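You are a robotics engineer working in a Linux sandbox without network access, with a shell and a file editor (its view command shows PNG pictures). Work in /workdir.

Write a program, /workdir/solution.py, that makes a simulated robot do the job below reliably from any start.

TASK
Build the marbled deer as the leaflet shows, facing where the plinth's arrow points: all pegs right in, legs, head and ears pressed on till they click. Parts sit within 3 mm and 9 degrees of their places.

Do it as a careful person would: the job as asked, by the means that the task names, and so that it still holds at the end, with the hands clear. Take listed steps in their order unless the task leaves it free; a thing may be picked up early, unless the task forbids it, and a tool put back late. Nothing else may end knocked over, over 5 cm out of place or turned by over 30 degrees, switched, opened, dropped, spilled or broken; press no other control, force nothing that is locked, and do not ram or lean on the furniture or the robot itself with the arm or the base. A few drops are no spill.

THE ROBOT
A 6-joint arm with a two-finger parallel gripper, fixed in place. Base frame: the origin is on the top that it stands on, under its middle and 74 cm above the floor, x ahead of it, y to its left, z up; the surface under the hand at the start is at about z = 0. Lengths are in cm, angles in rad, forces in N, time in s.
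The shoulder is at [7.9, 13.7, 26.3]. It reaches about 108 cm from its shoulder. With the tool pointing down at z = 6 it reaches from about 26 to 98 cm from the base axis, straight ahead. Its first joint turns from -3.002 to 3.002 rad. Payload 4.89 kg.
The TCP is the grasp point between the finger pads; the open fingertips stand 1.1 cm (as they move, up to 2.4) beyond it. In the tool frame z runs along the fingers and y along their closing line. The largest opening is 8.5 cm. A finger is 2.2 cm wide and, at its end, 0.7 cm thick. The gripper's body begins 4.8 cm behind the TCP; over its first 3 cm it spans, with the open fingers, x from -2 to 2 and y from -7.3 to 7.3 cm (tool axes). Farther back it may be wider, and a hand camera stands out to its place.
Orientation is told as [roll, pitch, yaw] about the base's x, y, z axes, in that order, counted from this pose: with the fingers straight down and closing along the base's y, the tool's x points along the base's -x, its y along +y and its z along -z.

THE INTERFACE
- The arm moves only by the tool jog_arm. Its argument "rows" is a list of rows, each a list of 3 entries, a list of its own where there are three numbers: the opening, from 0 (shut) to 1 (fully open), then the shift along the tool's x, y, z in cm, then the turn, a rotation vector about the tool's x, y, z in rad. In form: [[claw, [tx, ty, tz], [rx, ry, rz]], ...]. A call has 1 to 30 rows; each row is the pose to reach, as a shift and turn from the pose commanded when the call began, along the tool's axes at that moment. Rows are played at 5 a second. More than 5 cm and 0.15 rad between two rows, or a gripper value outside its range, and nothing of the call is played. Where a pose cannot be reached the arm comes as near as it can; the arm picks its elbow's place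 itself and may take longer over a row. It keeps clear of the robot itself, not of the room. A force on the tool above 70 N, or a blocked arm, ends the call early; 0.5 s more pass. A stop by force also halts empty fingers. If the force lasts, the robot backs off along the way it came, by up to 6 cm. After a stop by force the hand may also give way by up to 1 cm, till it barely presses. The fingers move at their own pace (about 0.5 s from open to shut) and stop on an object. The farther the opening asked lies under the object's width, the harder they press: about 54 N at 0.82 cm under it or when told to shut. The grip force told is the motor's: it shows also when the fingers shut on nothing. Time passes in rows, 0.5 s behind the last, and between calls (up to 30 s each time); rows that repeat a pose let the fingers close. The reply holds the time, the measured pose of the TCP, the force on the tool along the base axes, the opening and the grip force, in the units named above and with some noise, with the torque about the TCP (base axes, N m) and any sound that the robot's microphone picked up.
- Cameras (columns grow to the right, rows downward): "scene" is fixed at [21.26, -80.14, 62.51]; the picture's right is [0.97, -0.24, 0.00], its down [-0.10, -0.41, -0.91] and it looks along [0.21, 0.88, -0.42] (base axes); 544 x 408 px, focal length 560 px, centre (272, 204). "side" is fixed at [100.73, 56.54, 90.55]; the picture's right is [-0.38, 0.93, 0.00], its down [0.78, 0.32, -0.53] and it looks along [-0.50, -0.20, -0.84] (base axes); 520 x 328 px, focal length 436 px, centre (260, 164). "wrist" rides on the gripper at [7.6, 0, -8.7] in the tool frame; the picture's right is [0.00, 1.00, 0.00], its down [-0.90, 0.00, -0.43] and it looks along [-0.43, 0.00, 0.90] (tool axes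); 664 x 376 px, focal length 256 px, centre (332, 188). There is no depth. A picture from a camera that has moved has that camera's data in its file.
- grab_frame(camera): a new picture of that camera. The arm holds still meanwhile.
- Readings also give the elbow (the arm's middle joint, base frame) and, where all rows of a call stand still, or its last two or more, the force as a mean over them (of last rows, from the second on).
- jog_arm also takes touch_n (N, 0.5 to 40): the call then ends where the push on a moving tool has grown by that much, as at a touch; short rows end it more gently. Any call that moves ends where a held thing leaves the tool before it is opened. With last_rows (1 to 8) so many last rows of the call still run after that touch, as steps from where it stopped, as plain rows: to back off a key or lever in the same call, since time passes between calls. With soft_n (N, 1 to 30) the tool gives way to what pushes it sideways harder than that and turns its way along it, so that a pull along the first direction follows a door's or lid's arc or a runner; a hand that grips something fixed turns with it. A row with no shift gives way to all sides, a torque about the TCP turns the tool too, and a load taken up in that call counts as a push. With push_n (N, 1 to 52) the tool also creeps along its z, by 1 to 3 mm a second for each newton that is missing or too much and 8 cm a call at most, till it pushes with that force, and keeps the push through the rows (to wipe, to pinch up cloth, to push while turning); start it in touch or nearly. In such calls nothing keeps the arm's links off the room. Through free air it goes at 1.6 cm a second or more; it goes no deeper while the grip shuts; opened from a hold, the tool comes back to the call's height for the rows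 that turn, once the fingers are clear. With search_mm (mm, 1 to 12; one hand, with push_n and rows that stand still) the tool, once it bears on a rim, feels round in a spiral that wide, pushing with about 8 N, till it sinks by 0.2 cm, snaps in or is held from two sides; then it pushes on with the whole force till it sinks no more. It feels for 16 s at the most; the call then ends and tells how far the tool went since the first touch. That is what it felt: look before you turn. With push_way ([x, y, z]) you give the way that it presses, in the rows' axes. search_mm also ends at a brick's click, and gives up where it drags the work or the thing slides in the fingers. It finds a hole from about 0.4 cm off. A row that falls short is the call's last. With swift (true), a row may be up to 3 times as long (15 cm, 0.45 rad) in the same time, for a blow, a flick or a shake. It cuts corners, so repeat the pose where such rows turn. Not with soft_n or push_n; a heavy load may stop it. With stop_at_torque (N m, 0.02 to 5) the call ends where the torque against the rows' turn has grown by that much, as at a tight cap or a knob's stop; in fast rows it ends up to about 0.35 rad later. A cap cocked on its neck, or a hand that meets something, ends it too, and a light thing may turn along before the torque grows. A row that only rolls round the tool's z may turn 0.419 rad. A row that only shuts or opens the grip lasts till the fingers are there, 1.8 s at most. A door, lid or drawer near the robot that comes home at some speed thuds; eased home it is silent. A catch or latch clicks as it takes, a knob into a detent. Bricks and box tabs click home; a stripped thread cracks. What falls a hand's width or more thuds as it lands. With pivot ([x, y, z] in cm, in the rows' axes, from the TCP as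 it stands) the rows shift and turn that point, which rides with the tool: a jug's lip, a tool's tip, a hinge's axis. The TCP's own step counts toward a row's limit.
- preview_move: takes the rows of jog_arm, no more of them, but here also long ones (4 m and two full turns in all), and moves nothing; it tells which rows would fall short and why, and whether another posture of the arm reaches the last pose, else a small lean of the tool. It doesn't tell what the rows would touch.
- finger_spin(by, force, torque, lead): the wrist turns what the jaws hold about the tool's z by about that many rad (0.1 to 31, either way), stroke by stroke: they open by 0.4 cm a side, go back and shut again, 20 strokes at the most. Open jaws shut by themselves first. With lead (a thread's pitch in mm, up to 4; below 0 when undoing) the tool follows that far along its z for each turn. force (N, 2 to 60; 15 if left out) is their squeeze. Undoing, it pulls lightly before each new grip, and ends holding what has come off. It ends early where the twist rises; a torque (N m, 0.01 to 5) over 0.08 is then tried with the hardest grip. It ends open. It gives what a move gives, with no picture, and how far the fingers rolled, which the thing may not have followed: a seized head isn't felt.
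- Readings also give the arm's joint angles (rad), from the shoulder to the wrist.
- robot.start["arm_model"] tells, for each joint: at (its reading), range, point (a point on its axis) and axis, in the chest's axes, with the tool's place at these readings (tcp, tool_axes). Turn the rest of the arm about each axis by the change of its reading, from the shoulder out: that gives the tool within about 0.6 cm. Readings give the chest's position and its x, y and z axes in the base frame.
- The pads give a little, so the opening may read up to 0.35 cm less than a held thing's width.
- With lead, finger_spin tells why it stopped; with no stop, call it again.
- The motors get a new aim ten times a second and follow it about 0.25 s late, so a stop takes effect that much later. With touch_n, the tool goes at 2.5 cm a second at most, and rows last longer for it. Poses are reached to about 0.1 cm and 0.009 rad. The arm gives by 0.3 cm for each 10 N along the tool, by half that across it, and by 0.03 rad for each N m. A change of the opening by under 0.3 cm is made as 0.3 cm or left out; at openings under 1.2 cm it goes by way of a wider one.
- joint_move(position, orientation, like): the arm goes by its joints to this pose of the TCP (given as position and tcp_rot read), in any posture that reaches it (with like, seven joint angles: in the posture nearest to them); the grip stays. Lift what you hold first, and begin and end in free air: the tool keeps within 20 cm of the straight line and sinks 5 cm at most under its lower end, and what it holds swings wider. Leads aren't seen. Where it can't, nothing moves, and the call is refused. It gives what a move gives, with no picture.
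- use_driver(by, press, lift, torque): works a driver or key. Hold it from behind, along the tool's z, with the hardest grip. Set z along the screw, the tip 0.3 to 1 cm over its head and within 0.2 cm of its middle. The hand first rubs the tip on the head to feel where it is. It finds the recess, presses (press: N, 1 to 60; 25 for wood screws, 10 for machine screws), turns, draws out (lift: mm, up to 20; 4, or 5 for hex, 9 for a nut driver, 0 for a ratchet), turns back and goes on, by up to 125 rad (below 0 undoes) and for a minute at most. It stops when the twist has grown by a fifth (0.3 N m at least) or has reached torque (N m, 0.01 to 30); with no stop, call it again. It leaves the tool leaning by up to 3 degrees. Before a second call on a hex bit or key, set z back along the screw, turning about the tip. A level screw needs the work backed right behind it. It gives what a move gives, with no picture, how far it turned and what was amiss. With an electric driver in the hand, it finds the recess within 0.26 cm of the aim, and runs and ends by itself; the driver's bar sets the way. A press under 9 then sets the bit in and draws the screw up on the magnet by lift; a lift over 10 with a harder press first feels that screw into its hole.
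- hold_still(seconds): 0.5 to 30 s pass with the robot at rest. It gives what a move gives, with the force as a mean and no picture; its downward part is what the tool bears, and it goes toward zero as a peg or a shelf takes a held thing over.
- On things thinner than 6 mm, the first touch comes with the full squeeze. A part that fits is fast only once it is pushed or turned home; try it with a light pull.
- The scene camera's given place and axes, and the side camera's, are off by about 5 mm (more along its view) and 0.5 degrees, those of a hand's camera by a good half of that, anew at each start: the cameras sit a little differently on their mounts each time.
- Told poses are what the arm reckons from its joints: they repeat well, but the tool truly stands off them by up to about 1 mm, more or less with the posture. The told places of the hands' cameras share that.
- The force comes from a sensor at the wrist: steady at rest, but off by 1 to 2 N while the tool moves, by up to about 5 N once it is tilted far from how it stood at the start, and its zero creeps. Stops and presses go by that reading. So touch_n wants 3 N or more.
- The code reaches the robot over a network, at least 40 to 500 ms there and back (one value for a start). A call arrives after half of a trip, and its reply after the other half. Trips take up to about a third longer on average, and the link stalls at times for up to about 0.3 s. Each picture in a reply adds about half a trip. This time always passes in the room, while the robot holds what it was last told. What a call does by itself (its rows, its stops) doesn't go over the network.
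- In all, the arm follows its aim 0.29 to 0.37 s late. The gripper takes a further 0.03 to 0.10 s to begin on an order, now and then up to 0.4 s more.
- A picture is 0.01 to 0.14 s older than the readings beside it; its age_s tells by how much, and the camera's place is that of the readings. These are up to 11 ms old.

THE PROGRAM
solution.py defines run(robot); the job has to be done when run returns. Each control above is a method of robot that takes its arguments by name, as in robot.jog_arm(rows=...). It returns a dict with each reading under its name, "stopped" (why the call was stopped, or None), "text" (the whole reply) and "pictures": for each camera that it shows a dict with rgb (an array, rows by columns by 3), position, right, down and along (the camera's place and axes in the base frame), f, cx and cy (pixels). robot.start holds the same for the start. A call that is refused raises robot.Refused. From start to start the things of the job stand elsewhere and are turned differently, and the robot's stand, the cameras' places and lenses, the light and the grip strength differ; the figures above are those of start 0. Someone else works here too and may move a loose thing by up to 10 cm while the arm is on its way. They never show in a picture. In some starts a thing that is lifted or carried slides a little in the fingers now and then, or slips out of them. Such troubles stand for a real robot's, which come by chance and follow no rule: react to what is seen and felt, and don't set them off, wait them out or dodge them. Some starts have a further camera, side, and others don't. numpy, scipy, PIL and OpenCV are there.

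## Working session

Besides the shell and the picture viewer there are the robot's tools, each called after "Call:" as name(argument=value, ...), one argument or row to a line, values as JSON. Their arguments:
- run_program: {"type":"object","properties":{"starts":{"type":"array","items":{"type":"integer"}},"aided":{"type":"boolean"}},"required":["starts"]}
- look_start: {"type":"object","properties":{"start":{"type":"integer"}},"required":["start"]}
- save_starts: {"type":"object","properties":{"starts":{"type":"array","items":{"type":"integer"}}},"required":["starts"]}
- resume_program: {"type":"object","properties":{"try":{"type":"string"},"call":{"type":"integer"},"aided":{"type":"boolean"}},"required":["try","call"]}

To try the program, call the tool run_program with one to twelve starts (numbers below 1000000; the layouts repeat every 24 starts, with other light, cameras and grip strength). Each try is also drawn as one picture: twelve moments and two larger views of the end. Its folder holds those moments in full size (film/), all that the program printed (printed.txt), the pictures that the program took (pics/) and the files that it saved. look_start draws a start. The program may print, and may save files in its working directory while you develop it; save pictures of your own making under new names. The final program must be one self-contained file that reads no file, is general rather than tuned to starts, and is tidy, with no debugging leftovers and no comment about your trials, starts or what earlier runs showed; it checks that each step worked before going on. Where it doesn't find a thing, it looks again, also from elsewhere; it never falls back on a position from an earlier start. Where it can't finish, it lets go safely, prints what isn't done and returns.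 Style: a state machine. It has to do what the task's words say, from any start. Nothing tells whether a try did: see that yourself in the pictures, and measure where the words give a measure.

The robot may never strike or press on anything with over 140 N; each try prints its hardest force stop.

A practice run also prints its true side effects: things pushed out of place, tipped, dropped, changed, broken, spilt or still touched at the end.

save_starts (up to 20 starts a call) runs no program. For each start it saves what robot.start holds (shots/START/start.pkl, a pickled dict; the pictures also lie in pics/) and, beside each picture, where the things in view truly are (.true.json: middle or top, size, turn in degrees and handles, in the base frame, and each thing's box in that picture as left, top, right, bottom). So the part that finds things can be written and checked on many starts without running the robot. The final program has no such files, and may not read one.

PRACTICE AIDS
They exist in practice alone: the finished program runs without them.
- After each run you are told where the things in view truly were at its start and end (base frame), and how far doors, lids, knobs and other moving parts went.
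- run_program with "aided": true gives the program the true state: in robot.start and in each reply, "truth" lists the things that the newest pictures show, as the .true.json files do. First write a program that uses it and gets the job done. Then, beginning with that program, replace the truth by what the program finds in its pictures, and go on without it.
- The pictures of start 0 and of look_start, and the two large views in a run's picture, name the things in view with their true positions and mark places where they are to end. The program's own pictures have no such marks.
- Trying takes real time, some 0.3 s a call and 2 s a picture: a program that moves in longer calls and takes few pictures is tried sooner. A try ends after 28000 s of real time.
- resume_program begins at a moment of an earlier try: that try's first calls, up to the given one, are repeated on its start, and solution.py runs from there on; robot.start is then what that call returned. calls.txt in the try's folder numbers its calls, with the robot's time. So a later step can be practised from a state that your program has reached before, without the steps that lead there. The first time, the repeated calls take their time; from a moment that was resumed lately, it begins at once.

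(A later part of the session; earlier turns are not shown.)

Call:
run_program(
  starts=[236,230,237,232,218,219,220,222,223,224,227,228],
)

```text
start 236: the program ran to its end; ended at 1631 s after 765 calls; force stops 0; side effects: none; picture: runs/039_start236/film.png
truly, at the start (base frame, cm): deer plinth middle [18.7, 60.7, 1.6], turned -178.0 degrees; deer body middle [23.8, 28.8, 4.6], turned 85.0 degrees; bell collar middle [33.0, 55.6, 0.6], turned 82.0 degrees; deer antler middle [20.8, 83.9, 4.3], turned 75.0 degrees; deer arm middle [8.4, 75.6, 2.7], turned -30.0 degrees; deer antler middle [22.0, 88.3, 4.3], turned -105.0 degrees; deer arm middle [33.3, 68.3, 2.7], turned 146.0 degrees; deer muzzle middle [12.1, 90.2, 1.3], turned -101.0 degrees; deer tail middle [2.8, 91.6, 1.0], turned 66.0 degrees; deer leg middle [41.2, 59.0, 1.6], turned -4.0 degrees; deer leg middle [43.8, 44.8, 1.6], turned 149.0 degrees; deer head middle [14.0, 39.6, 3.4], turned 56.0 degrees; deer ear middle [18.8, 76.3, 3.0], turned 75.0 degrees; deer ear middle [20.2, 97.2, 0.5], turned 110.0 degrees; leaflet middle [-9.2, 64.8, 13.3], turned 94.0 degrees; parts block middle [24.5, 85.3, 1.2], turned 75.0 degrees
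truly, at the end (base frame, cm): deer plinth middle [18.7, 60.7, 1.6], turned -178.0 degrees; deer body middle [18.8, 60.8, 10.6], turned -179.0 degrees; bell collar middle [18.7, 61.2, 13.2], turned -179.0 degrees; deer antler middle [16.9, 60.7, 22.7], turned -180.0 degrees; deer arm middle [23.3, 61.0, 8.9], turned 7.0 degrees; deer antler middle [21.0, 60.8, 22.6], turned 1.0 degrees; deer arm middle [14.3, 60.5, 8.9], turned -176.0 degrees; deer muzzle middle [18.8, 64.0, 16.2], turned -179.0 degrees; deer tail middle [18.9, 57.5, 8.1], turned -176.0 degrees; deer leg middle [16.6, 61.2, 4.5], turned -179.0 degrees; deer leg middle [20.8, 61.3, 4.5], turned -179.0 degrees; deer head middle [18.8, 60.7, 17.0], turned -179.0 degrees; deer ear middle [23.1, 60.7, 21.1], turned 179.0 degrees; deer ear middle [14.7, 60.7, 21.3], turned -179.0 degrees
The deer is built.

start 230: the program ran to its end; ended at 1711 s after 783 calls; force stops 0; side effects: none; picture: runs/039_start230/film.png
truly, at the start (base frame, cm): deer plinth middle [56.9, -18.5, 1.6], turned -39.0 degrees; deer body middle [28.4, -10.7, 4.6], turned 120.0 degrees; bell collar middle [42.7, -38.8, 0.6], turned -74.0 degrees; deer antler middle [78.7, -8.8, 4.3], turned -4.0 degrees; deer arm middle [80.0, -3.4, 2.7], turned -17.0 degrees; deer antler middle [83.2, -9.1, 4.3], turned 176.0 degrees; deer arm middle [87.1, -31.2, 2.7], turned 83.0 degrees; deer muzzle middle [72.6, -38.9, 1.3], turned 164.0 degrees; deer tail middle [55.7, -33.2, 1.0], turned -6.0 degrees; deer leg middle [42.0, -29.5, 1.6], turned 169.0 degrees; deer leg middle [41.9, -21.9, 2.9], turned 16.0 degrees; deer head middle [40.1, -10.9, 3.4], turned -85.0 degrees; deer ear middle [70.9, -8.2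, 3.0], turned -4.0 degrees; deer ear middle [88.0, 0.1, 0.5], turned -23.0 degrees; leaflet middle [61.8, 11.5, 13.3], turned 0.0 degrees
truly, at the end (base frame, cm): deer plinth middle [57.0, -18.5, 1.6], turned -39.0 degrees; deer body middle [56.9, -18.6, 10.6], turned -39.0 degrees; bell collar middle [56.7, -18.9, 13.2], turned -39.0 degrees; deer antler middle [58.5, -19.7, 22.6], turned -39.0 degrees; deer arm middle [60.5, -21.3, 8.9], turned -40.0 degrees; deer antler middle [55.4, -17.2, 22.6], turned 141.0 degrees; deer arm middle [53.5, -15.8, 8.9], turned 142.0 degrees; deer muzzle middle [54.9, -21.1, 16.1], turned -41.0 degrees; deer tail middle [59.0, -16.0, 8.1], turned -39.0 degrees; deer leg middle [55.0, -17.6, 4.5], turned -40.0 degrees; deer leg middle [58.3, -20.2, 4.5], turned -39.0 degrees; deer head middle [57.0, -18.5, 16.9], turned -39.0 degrees; deer ear middle [53.7, -15.8, 21.1], turned -39.0 degrees; deer ear middle [60.2, -21.2, 21.2], turned -42.0 degrees; leaflet middle [61.8, 11.5, 13.3], turned 0.0 degrees; parts block middle [80.7, -12.2, 1.2], turned -4.0 degrees
left ear: the fingers did not close on the left ear as they should
The deer is built.

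start 237: the program ran to its end; ended at 1697 s after 738 calls; force stops 0; side effects: none; picture: runs/039_start237/film.png
truly, at the start (base frame, cm): deer plinth middle [13.5, 61.7, 1.6], turned -95.0 degrees; deer body middle [10.7, 46.8, 4.6], turned -2.0 degrees; bell collar middle [27.2, 35.3, 0.6], turned 29.0 degrees; deer antler middle [15.9, 82.8, 4.3], turned 88.0 degrees; deer arm middle [19.9, 82.0, 3.1], turned 171.0 degrees; deer antler middle [16.1, 87.3, 4.3], turned -92.0 degrees; deer arm middle [8.6, 81.9, 2.7], turned 9.0 degrees; deer muzzle middle [34.8, 68.6, 1.3], turned 172.0 degrees; deer tail middle [35.2, 84.7, 1.0], turned 170.0 degrees; deer leg middle [26.2, 52.9, 1.6], turned 152.0 degrees; deer leg middle [40.7, 46.7, 1.6], turned -55.0 degrees; deer head middle [13.5, 31.2, 3.4], turned 154.0 degrees; deer ear middle [15.5, 74.9, 3.0], turned 88.0 degrees; deer ear middle [9.4, 76.0, 0.5], turned -70.0 degrees; leaflet middle [-5.3, 60.0, 13.3], turned 90.0 degrees
truly, at the end (base frame, cm): deer plinth middle [13.5, 61.7, 1.6], turned -95.0 degrees; deer body middle [13.4, 61.7, 10.6], turned -96.0 degrees; bell collar middle [13.0, 61.8, 13.2], turned -97.0 degrees; deer antler middle [13.4, 59.9, 22.7], turned -98.0 degrees; deer arm middle [13.9, 66.2, 8.9], turned 85.0 degrees; deer antler middle [13.9, 63.9, 22.6], turned 82.0 degrees; deer arm middle [13.2, 57.3, 8.9], turned -96.0 degrees; deer muzzle middle [10.3, 62.2, 16.2], turned -97.0 degrees; deer tail middle [16.8, 61.4, 8.1], turned -96.0 degrees; deer leg middle [12.8, 59.7, 4.5], turned -95.0 degrees; deer leg middle [13.2, 63.9, 4.5], turned -96.0 degrees; deer head middle [13.6, 61.8, 17.0], turned -98.0 degrees; deer ear middle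 [14.2, 66.1, 21.1], turned -98.0 degrees; deer ear middle [13.0, 57.7, 21.3], turned -100.0 degrees; parts block middle [19.2, 84.9, 1.2], turned 88.0 degrees; leaflet middle [-5.3, 60.0, 13.3], turned 90.0 degrees
The deer is built.

start 232: the program ran to its end; ended at 2895 s after 1369 calls; force stops 0; side effects: none; picture: runs/039_start232/film.png
truly, at the start (base frame, cm): deer plinth middle [37.8, -37.7, 1.6], turned -49.0 degrees; deer body middle [21.5, -30.4, 4.6], turned 137.0 degrees; bell collar middle [18.9, -12.5, 0.6], turned 59.0 degrees; deer antler middle [58.1, -48.3, 4.3], turned -45.0 degrees; deer arm middle [60.6, -39.5, 2.7], turned 56.0 degrees; deer antler middle [61.3, -51.5, 4.3], turned 135.0 degrees; deer arm middle [59.8, -71.1, 2.7], turned -97.0 degrees; deer muzzle middle [78.7, -49.7, 1.3], turned -10.0 degrees; deer tail middle [44.5, -27.9, 1.0], turned 175.0 degrees; deer leg middle [27.8, -53.7, 1.6], turned 164.0 degrees; deer leg middle [19.9, -45.1, 1.6], turned -19.0 degrees; deer head middle [31.1, -18.9, 3.4], turned 99.0 degrees; deer ear middle [51.6, -38.9, 0.5], turned 134.0 degrees; deer ear middle [68.1, -66.1, 0.5], turned 179.0 degrees; leaflet middle [51.6, -12.0, 13.3], turned -38.0 degrees; parts block middle [57.4, -52.2, 1.2], turned -45.0 degrees
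truly, at the end (base frame, cm): deer plinth middle [37.8, -37.7, 1.6], turned -49.0 degrees; deer body middle [37.7, -37.8, 10.6], turned -49.0 degrees; bell collar middle [37.4, -38.1, 13.2], turned -48.0 degrees; deer antler middle [39.0, -39.3, 22.6], turned -50.0 degrees; deer arm middle [40.8, -41.0, 8.9], turned -40.0 degrees; deer antler middle [36.5, -36.2, 22.6], turned 130.0 degrees; deer arm middle [34.9, -34.3, 8.9], turned 125.0 degrees; deer muzzle middle [35.2, -39.9, 16.1], turned -49.0 degrees; deer tail middle [40.2, -35.5, 8.1], turned -46.0 degrees; deer leg middle [38.8, -39.6, 4.5], turned -49.0 degrees; deer leg middle [36.0, -36.4, 4.5], turned -52.0 degrees; deer head middle [37.8, -37.7, 16.9], turned -50.0 degrees; deer ear middle [35.0, -34.5, 21.1], turned -48.0 degrees; deer ear middle [40.4, -41.0, 21.1], turned -53.0 degrees; leaflet middle [51.6, -12.0, 13.3], turned -38.0 degrees
collar: the collar can't be made out where it was
right arm: the part slipped out of the fingers
right arm: the arm is no longer in the fingers
left ear: the part slipped out of the fingers
right ear: the fingers did not close on the right ear as they should
right ear: the fingers did not close on the right ear as they should
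The deer is built.

start 218: the program ran to its end; ended at 1940 s after 814 calls; force stops 0; side effects: none; picture: runs/039_start218/film.png
truly, at the start (base frame, cm): deer plinth middle [5.6, 55.0, 1.6], turned 90.0 degrees; deer body middle [27.0, 44.8, 4.6], turned -55.0 degrees; bell collar middle [0.6, 40.5, 0.6], turned -52.0 degrees; deer antler middle [0.4, 79.2, 4.3], turned 61.0 degrees; deer arm middle [1.2, 96.6, 2.7], turned -21.0 degrees; deer antler middle [2.6, 83.1, 4.3], turned -119.0 degrees; deer arm middle [21.6, 67.5, 2.7], turned 83.0 degrees; deer muzzle middle [17.5, 57.6, 1.3], turned 128.0 degrees; deer tail middle [-15.9, 80.5, 1.0], turned -42.0 degrees; deer leg middle [18.4, 50.3, 2.9], turned 90.0 degrees; deer leg middle [11.2, 39.3, 1.6], turned 125.0 degrees; deer head middle [5.3, 27.8, 3.4], turned -145.0 degrees; deer ear middle [3.8, 77.6, 0.9], turned -171.0 degrees; deer ear middle [3.0, 90.3, 0.6], turned -75.0 degrees; parts block middle [4.3, 79.6, 1.2], turned 61.0 degrees; leaflet middle [-22.3, 46.1, 13.3], turned 93.0 degrees
truly, at the end (base frame, cm): deer plinth middle [5.6, 55.0, 1.6], turned 90.0 degrees; deer body middle [5.7, 55.0, 10.6], turned 90.0 degrees; bell collar middle [6.2, 55.0, 13.2], turned 91.0 degrees; deer antler middle [5.6, 57.0, 22.6], turned 92.0 degrees; deer arm middle [5.6, 50.6, 8.9], turned -89.0 degrees; deer antler middle [5.7, 53.0, 22.6], turned -89.0 degrees; deer arm middle [5.7, 59.5, 8.9], turned 90.0 degrees; deer muzzle middle [9.0, 55.1, 16.1], turned 90.0 degrees; deer tail middle [2.4, 55.0, 8.1], turned 91.0 degrees; deer leg middle [6.1, 57.1, 4.5], turned 90.0 degrees; deer leg middle [6.1, 52.9, 4.5], turned 92.0 degrees; deer head middle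 [5.6, 55.0, 16.9], turned 91.0 degrees; deer ear middle [5.7, 50.8, 21.1], turned 89.0 degrees; deer ear middle [5.6, 59.3, 21.1], turned 91.0 degrees; leaflet middle [-22.3, 46.1, 13.3], turned 93.0 degrees
right leg: the leg is no longer where it was
The deer is built.

start 219: the program ran to its end; ended at 2054 s after 1012 calls; force stops 0; side effects: none; picture: runs/039_start219/film.png
truly, at the start (base frame, cm): deer plinth middle [17.8, 54.7, 1.6], turned 73.0 degrees; deer body middle [19.9, 30.5, 4.6], turned -86.0 degrees; bell collar middle [7.5, 42.3, 0.6], turned 92.0 degrees; deer antler middle [8.9, 78.9, 4.3], turned 84.0 degrees; deer arm middle [4.9, 63.5, 2.7], turned -69.0 degrees; deer antler middle [9.3, 83.4, 4.3], turned -96.0 degrees; deer arm middle [26.4, 76.7, 2.7], turned -119.0 degrees; deer muzzle middle [-8.7, 79.4, 1.3], turned -81.0 degrees; deer tail middle [39.2, 61.9, 1.0], turned 59.0 degrees; deer leg middle [31.8, 53.9, 1.6], turned -127.0 degrees; deer leg middle [39.4, 44.1, 1.6], turned -25.0 degrees; deer head middle [7.2, 31.2, 3.4], turned 115.0 degrees; deer ear middle [5.7, 74.5, 0.5], turned -149.0 degrees; deer ear middle [-0.6, 88.0, 0.5], turned 132.0 degrees
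truly, at the end (base frame, cm): deer plinth middle [17.8, 54.7, 1.6], turned 73.0 degrees; deer body middle [17.8, 54.7, 10.6], turned 73.0 degrees; bell collar middle [18.3, 54.5, 13.2], turned 73.0 degrees; deer antler middle [9.0, 78.8, 4.3], turned 85.0 degrees; deer arm middle [19.2, 59.0, 8.9], turned 71.0 degrees; deer antler middle [9.4, 83.3, 4.3], turned -95.0 degrees; deer arm middle [16.5, 50.4, 8.9], turned -106.0 degrees; deer muzzle middle [-8.7, 79.4, 1.3], turned -81.0 degrees; deer tail middle [14.7, 55.7, 8.1], turned 72.0 degrees; deer leg middle [18.9, 56.6, 4.5], turned 71.0 degrees; deer leg middle [17.6, 52.6, 4.5], turned 72.0 degrees; deer head middle [17.7, 54.8, 17.0], turned 73.0 degrees; deer ear middle [39.3, 36.5, 0.7], turned 9.0 degrees; deer ear middle [19.0, 59.0, 21.2], turned 68.0 degrees
right ear: the right ear can't be made out where it was
Not done: right ear, left antler, right antler, muzzle

start 220: the program ran to its end; ended at 1567 s after 773 calls; force stops 0; side effects: none; picture: runs/039_start220/film.png
truly, at the start (base frame, cm): deer plinth middle [17.6, 55.7, 1.6], turned 114.0 degrees; deer body middle [21.0, 20.6, 4.6], turned -28.0 degrees; bell collar middle [33.9, 44.7, 0.6], turned 147.0 degrees; deer antler middle [13.2, 79.1, 4.3], turned 81.0 degrees; deer arm middle [-12.5, 89.8, 2.7], turned -1.0 degrees; deer antler middle [14.0, 83.6, 4.3], turned -99.0 degrees; deer arm middle [35.9, 62.4, 2.7], turned -39.0 degrees; deer muzzle middle [35.5, 55.7, 1.3], turned 94.0 degrees; deer tail middle [-3.3, 80.4, 1.0], turned -147.0 degrees; deer leg middle [12.9, 39.9, 1.6], turned 90.0 degrees; deer leg middle [20.7, 30.1, 1.6], turned -136.0 degrees; deer head middle [4.4,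 40.8, 3.4], turned -94.0 degrees; deer ear middle [2.9, 59.5, 0.5], turned 3.0 degrees; deer ear middle [11.9, 90.3, 0.5], turned -42.0 degrees; leaflet middle [-12.6, 47.8, 13.3], turned 83.0 degrees
truly, at the end (base frame, cm): deer plinth middle [17.6, 55.7, 1.6], turned 114.0 degrees; deer body middle [17.7, 55.8, 10.6], turned 114.0 degrees; bell collar middle [18.0, 55.9, 13.2], turned 114.0 degrees; deer antler middle [16.8, 57.6, 22.6], turned 113.0 degrees; deer arm middle [19.3, 51.6, 8.9], turned -66.0 degrees; deer antler middle [18.4, 53.9, 22.6], turned -67.0 degrees; deer arm middle [15.8, 59.8, 8.9], turned 115.0 degrees; deer muzzle middle [20.6, 57.0, 16.1], turned 114.0 degrees; deer tail middle [14.6, 54.4, 8.1], turned 113.0 degrees; deer leg middle [17.2, 57.8, 4.5], turned 112.0 degrees; deer leg middle [18.9, 54.0, 4.5], turned 112.0 degrees; deer head middle [17.6, 55.7, 16.9], turned 113.0 degrees; deer ear middle [19.3, 51.8, 21.2], turned 114.0 degrees; deer ear middle [15.9, 59.6, 21.1], turned 116.0 degrees; leaflet middle [-12.6, 47.8, 13.3], turned 83.0 degrees
The deer is built.

start 222: the program ran to its end; ended at 1760 s after 818 calls; force stops 0; side effects: none; picture: runs/039_start222/film.png
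truly, at the start (base frame, cm): deer plinth middle [43.0, 33.5, 1.6], turned 43.0 degrees; deer body middle [25.5, 29.1, 4.6], turned -66.0 degrees; bell collar middle [33.4, -0.4, 0.6], turned 3.0 degrees; deer antler middle [56.1, 52.7, 4.3], turned 28.0 degrees; deer arm middle [52.3, 72.8, 2.7], turned -86.0 degrees; deer antler middle [60.1, 54.8, 4.3], turned -152.0 degrees; deer arm middle [63.1, 34.4, 2.7], turned 95.0 degrees; deer muzzle middle [56.8, 20.2, 1.3], turned -114.0 degrees; deer tail middle [29.9, 39.7, 1.0], turned -131.0 degrees; deer leg middle [39.0, 14.9, 1.6], turned -22.0 degrees; deer leg middle [34.0, 23.5, 1.6], turned -43.0 degrees; deer head middle [17.1, 21.0, 3.4], turned 146.0 degrees; deer ear middle [41.1, 45.8, 0.5], turned 156.0 degrees; deer ear middle [45.4, 65.0, 0.5], turned 15.0 degrees; leaflet middle [19.5, 52.2, 13.3], turned 52.0 degrees
truly, at the end (base frame, cm): deer plinth middle [43.1, 33.5, 1.6], turned 43.0 degrees; deer body middle [43.1, 33.5, 10.6], turned 44.0 degrees; bell collar middle [43.4, 33.2, 13.2], turned 44.0 degrees; deer antler middle [44.5, 34.9, 22.6], turned 44.0 degrees; deer arm middle [39.9, 30.4, 8.9], turned -135.0 degrees; deer antler middle [41.6, 32.1, 22.6], turned -137.0 degrees; deer arm middle [46.3, 36.6, 8.9], turned 44.0 degrees; deer muzzle middle [45.4, 31.1, 16.1], turned 43.0 degrees; deer tail middle [40.9, 35.9, 8.1], turned 43.0 degrees; deer leg middle [41.2, 32.4, 4.5], turned -139.0 degrees; deer leg middle [44.9, 34.6, 4.5], turned 44.0 degrees; deer head middle [43.1, 33.5, 16.9], turned 44.0 degrees; deer ear middle [40.0, 30.6, 21.1], turned 44.0 degrees; deer ear middle [46.1, 36.4, 21.2], turned 42.0 degrees
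body: the body is no longer where it was
Not done: right leg

start 223: the program ran to its end; ended at 2371 s after 994 calls; force stops 0; side effects: none; picture: runs/039_start223/film.png
truly, at the start (base frame, cm): deer plinth middle [14.2, 60.7, 1.6], turned 89.0 degrees; deer body middle [32.5, 41.4, 4.6], turned -3.0 degrees; bell collar middle [27.2, 52.4, 0.6], turned 166.0 degrees; deer antler middle [12.2, 81.3, 4.3], turned 91.0 degrees; deer arm middle [8.0, 45.2, 2.7], turned -162.0 degrees; deer antler middle [12.1, 85.8, 4.3], turned -89.0 degrees; deer arm middle [1.0, 72.0, 2.7], turned 93.0 degrees; deer muzzle middle [30.8, 62.5, 1.3], turned -43.0 degrees; deer tail middle [29.6, 80.1, 1.0], turned 27.0 degrees; deer leg middle [18.1, 47.9, 1.6], turned -111.0 degrees; deer leg middle [14.5, 35.8, 2.9], turned 79.0 degrees; deer head middle [4.0, 35.8, 3.4], turned -170.0 degrees; deer ear middle [2.2, 57.9, 0.5], turned -13.0 degrees; deer ear middle [4.3, 79.5, 0.5], turned 91.0 degrees
truly, at the end (base frame, cm): deer plinth middle [14.2, 60.8, 1.6], turned 89.0 degrees; deer body middle [14.3, 60.8, 10.6], turned 89.0 degrees; bell collar middle [14.7, 60.8, 13.2], turned 89.0 degrees; deer antler middle [14.3, 62.8, 22.6], turned 89.0 degrees; deer arm middle [14.4, 65.2, 8.9], turned 89.0 degrees; deer antler middle [14.2, 58.8, 22.6], turned -91.0 degrees; deer arm middle [14.2, 56.4, 8.9], turned -88.0 degrees; deer muzzle middle [17.5, 60.7, 16.1], turned 89.0 degrees; deer tail middle [11.0, 60.9, 8.1], turned 89.0 degrees; deer leg middle [14.7, 62.8, 4.5], turned 86.0 degrees; deer leg middle [14.6, 58.6, 4.5], turned 89.0 degrees; deer head middle [14.2, 60.8, 16.9], turned 89.0 degrees; deer ear middle [14.1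, 56.6, 21.1], turned 89.0 degrees; deer ear middle [14.3, 65.0, 21.1], turned 88.0 degrees; leaflet middle [-13.6, 65.8, 13.3], turned 90.0 degrees
head: the part slipped out of the fingers
head: the head can't be made out in the fingers
right ear: the right ear is no longer in the fingers
The deer is built.

start 224: the program ran to its end; ended at 1675 s after 739 calls; force stops 0; side effects: none; picture: runs/039_start224/film.png
truly, at the start (base frame, cm): deer plinth middle [49.9, 34.9, 1.6], turned 45.0 degrees; deer body middle [55.9, 22.6, 4.6], turned 79.0 degrees; bell collar middle [39.0, 26.8, 0.6], turned -91.0 degrees; deer antler middle [61.2, 54.3, 4.3], turned 52.0 degrees; deer arm middle [66.6, 33.7, 2.7], turned -25.0 degrees; deer antler middle [64.0, 57.8, 4.3], turned -128.0 degrees; deer arm middle [47.3, 47.0, 2.7], turned 44.0 degrees; deer muzzle middle [33.7, 39.1, 1.3], turned 167.0 degrees; deer tail middle [60.9, 30.0, 1.0], turned 167.0 degrees; deer leg middle [48.7, 17.3, 1.6], turned 141.0 degrees; deer leg middle [50.4, 5.8, 1.6], turned -130.0 degrees; deer head middle [30.2, 17.2, 3.4], turned 52.0 degrees; deer ear middle [49.7, 53.4, 0.5], turned -119.0 degrees; deer ear middle [52.1, 74.0, 0.5], turned -82.0 degrees
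truly, at the end (base frame, cm): deer plinth middle [49.9, 35.0, 1.6], turned 45.0 degrees; deer body middle [50.0, 34.9, 10.6], turned 46.0 degrees; bell collar middle [50.3, 34.6, 13.2], turned 45.0 degrees; deer antler middle [51.4, 36.4, 22.6], turned 46.0 degrees; deer arm middle [46.9, 31.7, 8.9], turned -134.0 degrees; deer antler middle [48.6, 33.5, 22.6], turned -135.0 degrees; deer arm middle [53.1, 38.1, 8.9], turned 44.0 degrees; deer muzzle middle [52.3, 32.6, 16.1], turned 44.0 degrees; deer tail middle [47.6, 37.2, 8.1], turned 46.0 degrees; deer leg middle [51.8, 36.1, 4.5], turned 45.0 degrees; deer leg middle [48.8, 33.1, 4.5], turned 45.0 degrees; deer head middle [50.0, 35.0, 16.9], turned 46.0 degrees; deer ear middle [47.0, 32.0, 21.1], turned 45.0 degrees; deer ear middle [53.0, 38.0, 21.1], turned 44.0 degrees; leaflet middle [26.5, 54.4, 13.3], turned 51.0 degrees
body: the body is no longer where it was
The deer is built.

start 227: the program ran to its end; ended at 2204 s after 891 calls; force stops 0; side effects: none; picture: runs/039_start227/film.png
truly, at the start (base frame, cm): deer plinth middle [48.9, 36.4, 1.6], turned 49.0 degrees; deer body middle [34.6, 43.6, 4.6], turned -127.0 degrees; bell collar middle [33.3, 1.7, 0.6], turned 139.0 degrees; deer antler middle [56.6, 56.6, 4.3], turned 47.0 degrees; deer arm middle [78.0, 46.5, 2.7], turned 88.0 degrees; deer antler middle [59.7, 59.9, 4.3], turned -133.0 degrees; deer arm middle [61.2, 79.3, 2.7], turned 45.0 degrees; deer muzzle middle [69.9, 33.4, 1.3], turned 11.0 degrees; deer tail middle [62.5, 39.3, 1.0], turned 46.0 degrees; deer leg middle [45.2, 18.7, 1.6], turned -88.0 degrees; deer leg middle [30.7, 25.6, 1.6], turned 33.0 degrees; deer head middle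 [15.8, 20.7, 3.4], turned 107.0 degrees; deer ear middle [43.9, 55.6, 0.5], turned -64.0 degrees; deer ear middle [54.9, 70.3, 0.5], turned -1.0 degrees; leaflet middle [24.5, 56.7, 13.3], turned 45.0 degrees
truly, at the end (base frame, cm): deer plinth middle [48.9, 36.4, 1.6], turned 49.0 degrees; deer body middle [49.0, 36.3, 10.6], turned 49.0 degrees; bell collar middle [49.3, 36.0, 13.2], turned 49.0 degrees; deer antler middle [50.2, 37.9, 22.6], turned 49.0 degrees; deer arm middle [51.9, 39.6, 8.9], turned 49.0 degrees; deer antler middle [47.6, 34.8, 22.6], turned -130.0 degrees; deer arm middle [46.0, 33.0, 8.9], turned -131.0 degrees; deer muzzle middle [51.4, 34.2, 16.1], turned 49.0 degrees; deer tail middle [46.4, 38.5, 8.1], turned 50.0 degrees; deer leg middle [50.7, 37.7, 4.5], turned 49.0 degrees; deer leg middle [47.9, 34.5, 4.5], turned 47.0 degrees; deer head middle [48.9, 36.4, 16.9], turned 49.0 degrees; deer ear middle [46.1, 33.1, 21.1], turned 49.0 degrees; deer ear middle [51.6, 39.6, 21.2], turned 49.0 degrees; leaflet middle [24.5, 56.7, 13.3], turned 45.0 degrees
right ear: the fingers did not close on the right ear as they should
body: the body is no longer where it was
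The deer is built.

start 228: the program ran to its end; ended at 2408 s after 978 calls; force stops 0; side effects: none; picture: runs/039_start228/film.png
truly, at the start (base frame, cm): deer plinth middle [40.6, 38.9, 1.6], turned 54.0 degrees; deer body middle [31.0, 26.8, 4.6], turned -151.0 degrees; bell collar middle [32.2, 6.7, 0.6], turned 70.0 degrees; deer antler middle [51.8, 54.6, 4.3], turned 45.0 degrees; deer arm middle [71.3, 46.8, 2.7], turned 163.0 degrees; deer antler middle [55.0, 57.8, 4.3], turned -135.0 degrees; deer arm middle [54.6, 64.7, 2.7], turned 42.0 degrees; deer muzzle middle [52.3, 21.9, 1.3], turned -127.0 degrees; deer tail middle [58.5, 30.7, 1.0], turned 16.0 degrees; deer leg middle [47.3, 15.0, 1.6], turned -26.0 degrees; deer leg middle [37.3, 14.7, 1.6], turned 127.0 degrees; deer head middle [22.0, 17.7, 3.4], turned 83.0 degrees; deer ear middle [48.0, 56.2, 0.5], turned -33.0 degrees; deer ear middle [69.7, 69.1, 0.5], turned -166.0 degrees
truly, at the end (base frame, cm): deer plinth middle [40.6, 38.9, 1.6], turned 54.0 degrees; deer body middle [40.7, 38.8, 10.6], turned 53.0 degrees; bell collar middle [41.0, 38.6, 13.2], turned 53.0 degrees; deer antler middle [41.9, 40.4, 22.6], turned 52.0 degrees; deer arm middle [37.8, 35.3, 8.9], turned -128.0 degrees; deer antler middle [39.4, 37.2, 22.6], turned -128.0 degrees; deer arm middle [43.2, 42.5, 8.9], turned 53.0 degrees; deer muzzle middle [43.2, 36.8, 16.1], turned 52.0 degrees; deer tail middle [38.0, 40.8, 8.1], turned 55.0 degrees; deer leg middle [39.8, 36.9, 4.5], turned 53.0 degrees; deer leg middle [42.3, 40.3, 4.5], turned 54.0 degrees; deer head middle [40.6, 38.9, 16.9], turned 52.0 degrees; deer ear middle [38.0, 35.5, 21.1], turned 52.0 degrees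; deer ear middle [43.2, 42.2, 21.2], turned 52.0 degrees; leaflet middle [32.1, 62.2, 13.3], turned 44.0 degrees
left ear: the fingers did not close on the left ear as they should
The deer is built.
```

```bash
cd /workdir; ls runs/039_start222 runs/039_start222/pics | head -24; ls runs/039_start222/pics | wc -l; sed -n 1,6p runs/039_start222/calls.txt | cut -c1-250; sed -n 150,156p runs/039_start222/calls.txt | cut -c1-250; cat runs/039_start222/pics/$(ls runs/039_start222/pics | grep json | sed -n 30p)
```

```text
runs/039_start222:
calls.txt
film
film.png
pics
printed.txt
solution.py

runs/039_start222/pics:
000_scene.json
000_scene.png
000_side.json
000_side.png
000_wrist.json
000_wrist.png
005_wrist.json
005_wrist.png
007_wrist.json
007_wrist.png
010_wrist.json
010_wrist.png
014_wrist.json
014_wrist.png
018_wrist.json
376
1 4.0 s jog_arm
2 10.6 s jog_arm
3 12.1 s jog_arm
4 12.2 s grab_frame
5 13.9 s jog_arm
6 14.0 s grab_frame
150 380.7 s preview_move
151 385.2 s jog_arm
152 385.3 s grab_frame
153 385.8 s preview_move
154 388.8 s jog_arm
155 388.9 s grab_frame
156 389.2 s preview_move
{"position": [13.78, 30.78, 16.31], "right": [0.5007, -0.8656, -0.0021], "down": [-0.5073, -0.2954, 0.8096], "along": [-0.7014, -0.4043, -0.5871], "f": 255.5, "cx": 332.0, "cy": 188.0, "age_s": 0.021}
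```

View /workdir/runs/039_start222/film.png

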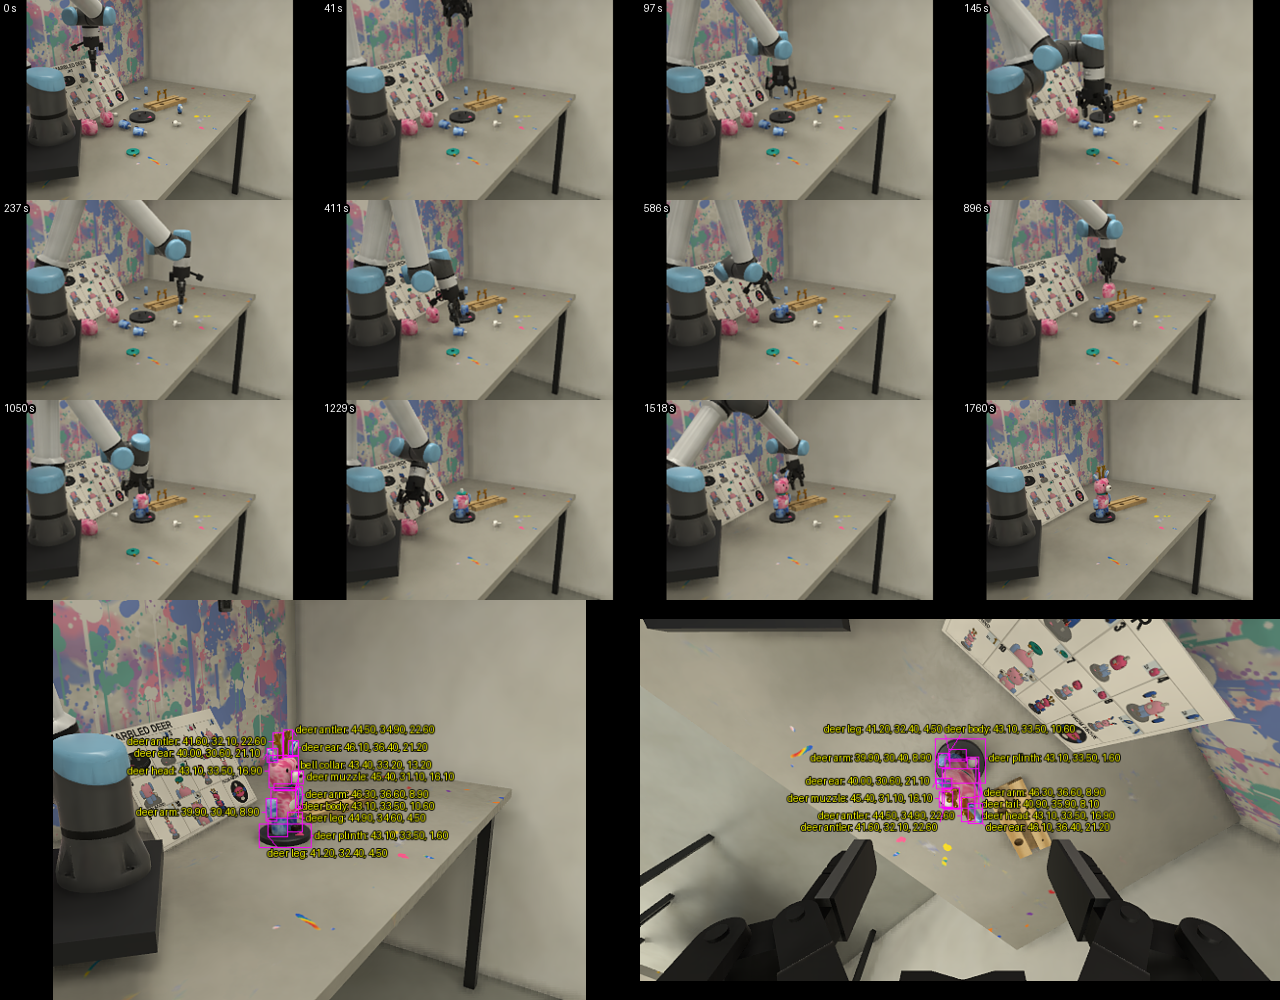

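```bash
cd /workdir; ls; ls dev dev/src runs | head -150; wc -l dev/src/*.py solution.py
```

```text
dev
mont.py
pics
runs
shots
solution.py
start0
tab.py
dev:
base.py
brief.py
build.py
bundle.py
cases.py
collect.py
corners.py
devkit.py
drops.py
drops2.py
drops3.py
eargrips.py
ed.py
fitshape.py
inhand.py
lateral.py
lib.py
lint.py
main_aided.py
main_collect.py
main_dev.py
main_survey.py
main_x.py
objs.pkl
old_builder.py
params.pkl
params1.pkl
pic.py
shapes0.py
shapes1.py
sheet.py
show.py
solution_039.py
src
src_020
src_026
src_027
src_028
src_031
src_033
src_034
src_038
src_039
t.py
t2.py
t3.py
tri.py

dev/src:
a_geometry.py
b_parts.py
c_edges.py
d_fit.py
e_arm.py
f_hand.py
g_grasps.py
h_recognise.py
head.py
i_survey.py
j_table.py
k_scout.py
l_builder.py

runs:
002_start1
004_start4
005_start4
006_start4
007_start14
008_start4
009_start4
010_start4
011_start4
012_start1
012_start14
013_start1
014_start24
014_start25
014_start26
014_start27
014_start28
014_start29
014_start30
014_start31
014_start32
014_start33
014_start34
014_start35
015_start1
016_start1
017_start38
017_start45
018_start49
018_start51
019_start49
020_start48
020_start50
020_start57
020_start69
020_start71
020_start75
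021_start73
021_start76
021_start77
021_start78
022_start77
023_start73
023_start77
024_start101
024_start102
024_start96
024_start97
025_start120
025_start121
025_start125
025_start126
026_start122
026_start123
026_start124
026_start127
026_start128
026_start129
026_start130
026_start131
026_start132
026_start133
027_start122
027_start127
027_start130
027_start132
028_start134
028_start135
028_start136
028_start137
028_start138
028_start139
028_start140
028_start141
028_start142
028_start143
029_start136
030_start136
031_start129
031_start133
031_start136
031_start140
031_start143
031_start144
031_start145
   204 dev/src/a_geometry.py
   144 dev/src/b_parts.py
   190 dev/src/c_edges.py
    80 dev/src/d_fit.py
   266 dev/src/e_arm.py
   141 dev/src/f_hand.py
   306 dev/src/g_grasps.py
   244 dev/src/h_recognise.py
    12 dev/src/head.py
   123 dev/src/i_survey.py
   149 dev/src/j_table.py
   312 dev/src/k_scout.py
   641 dev/src/l_builder.py
  2793 solution.py
  5605 total
```

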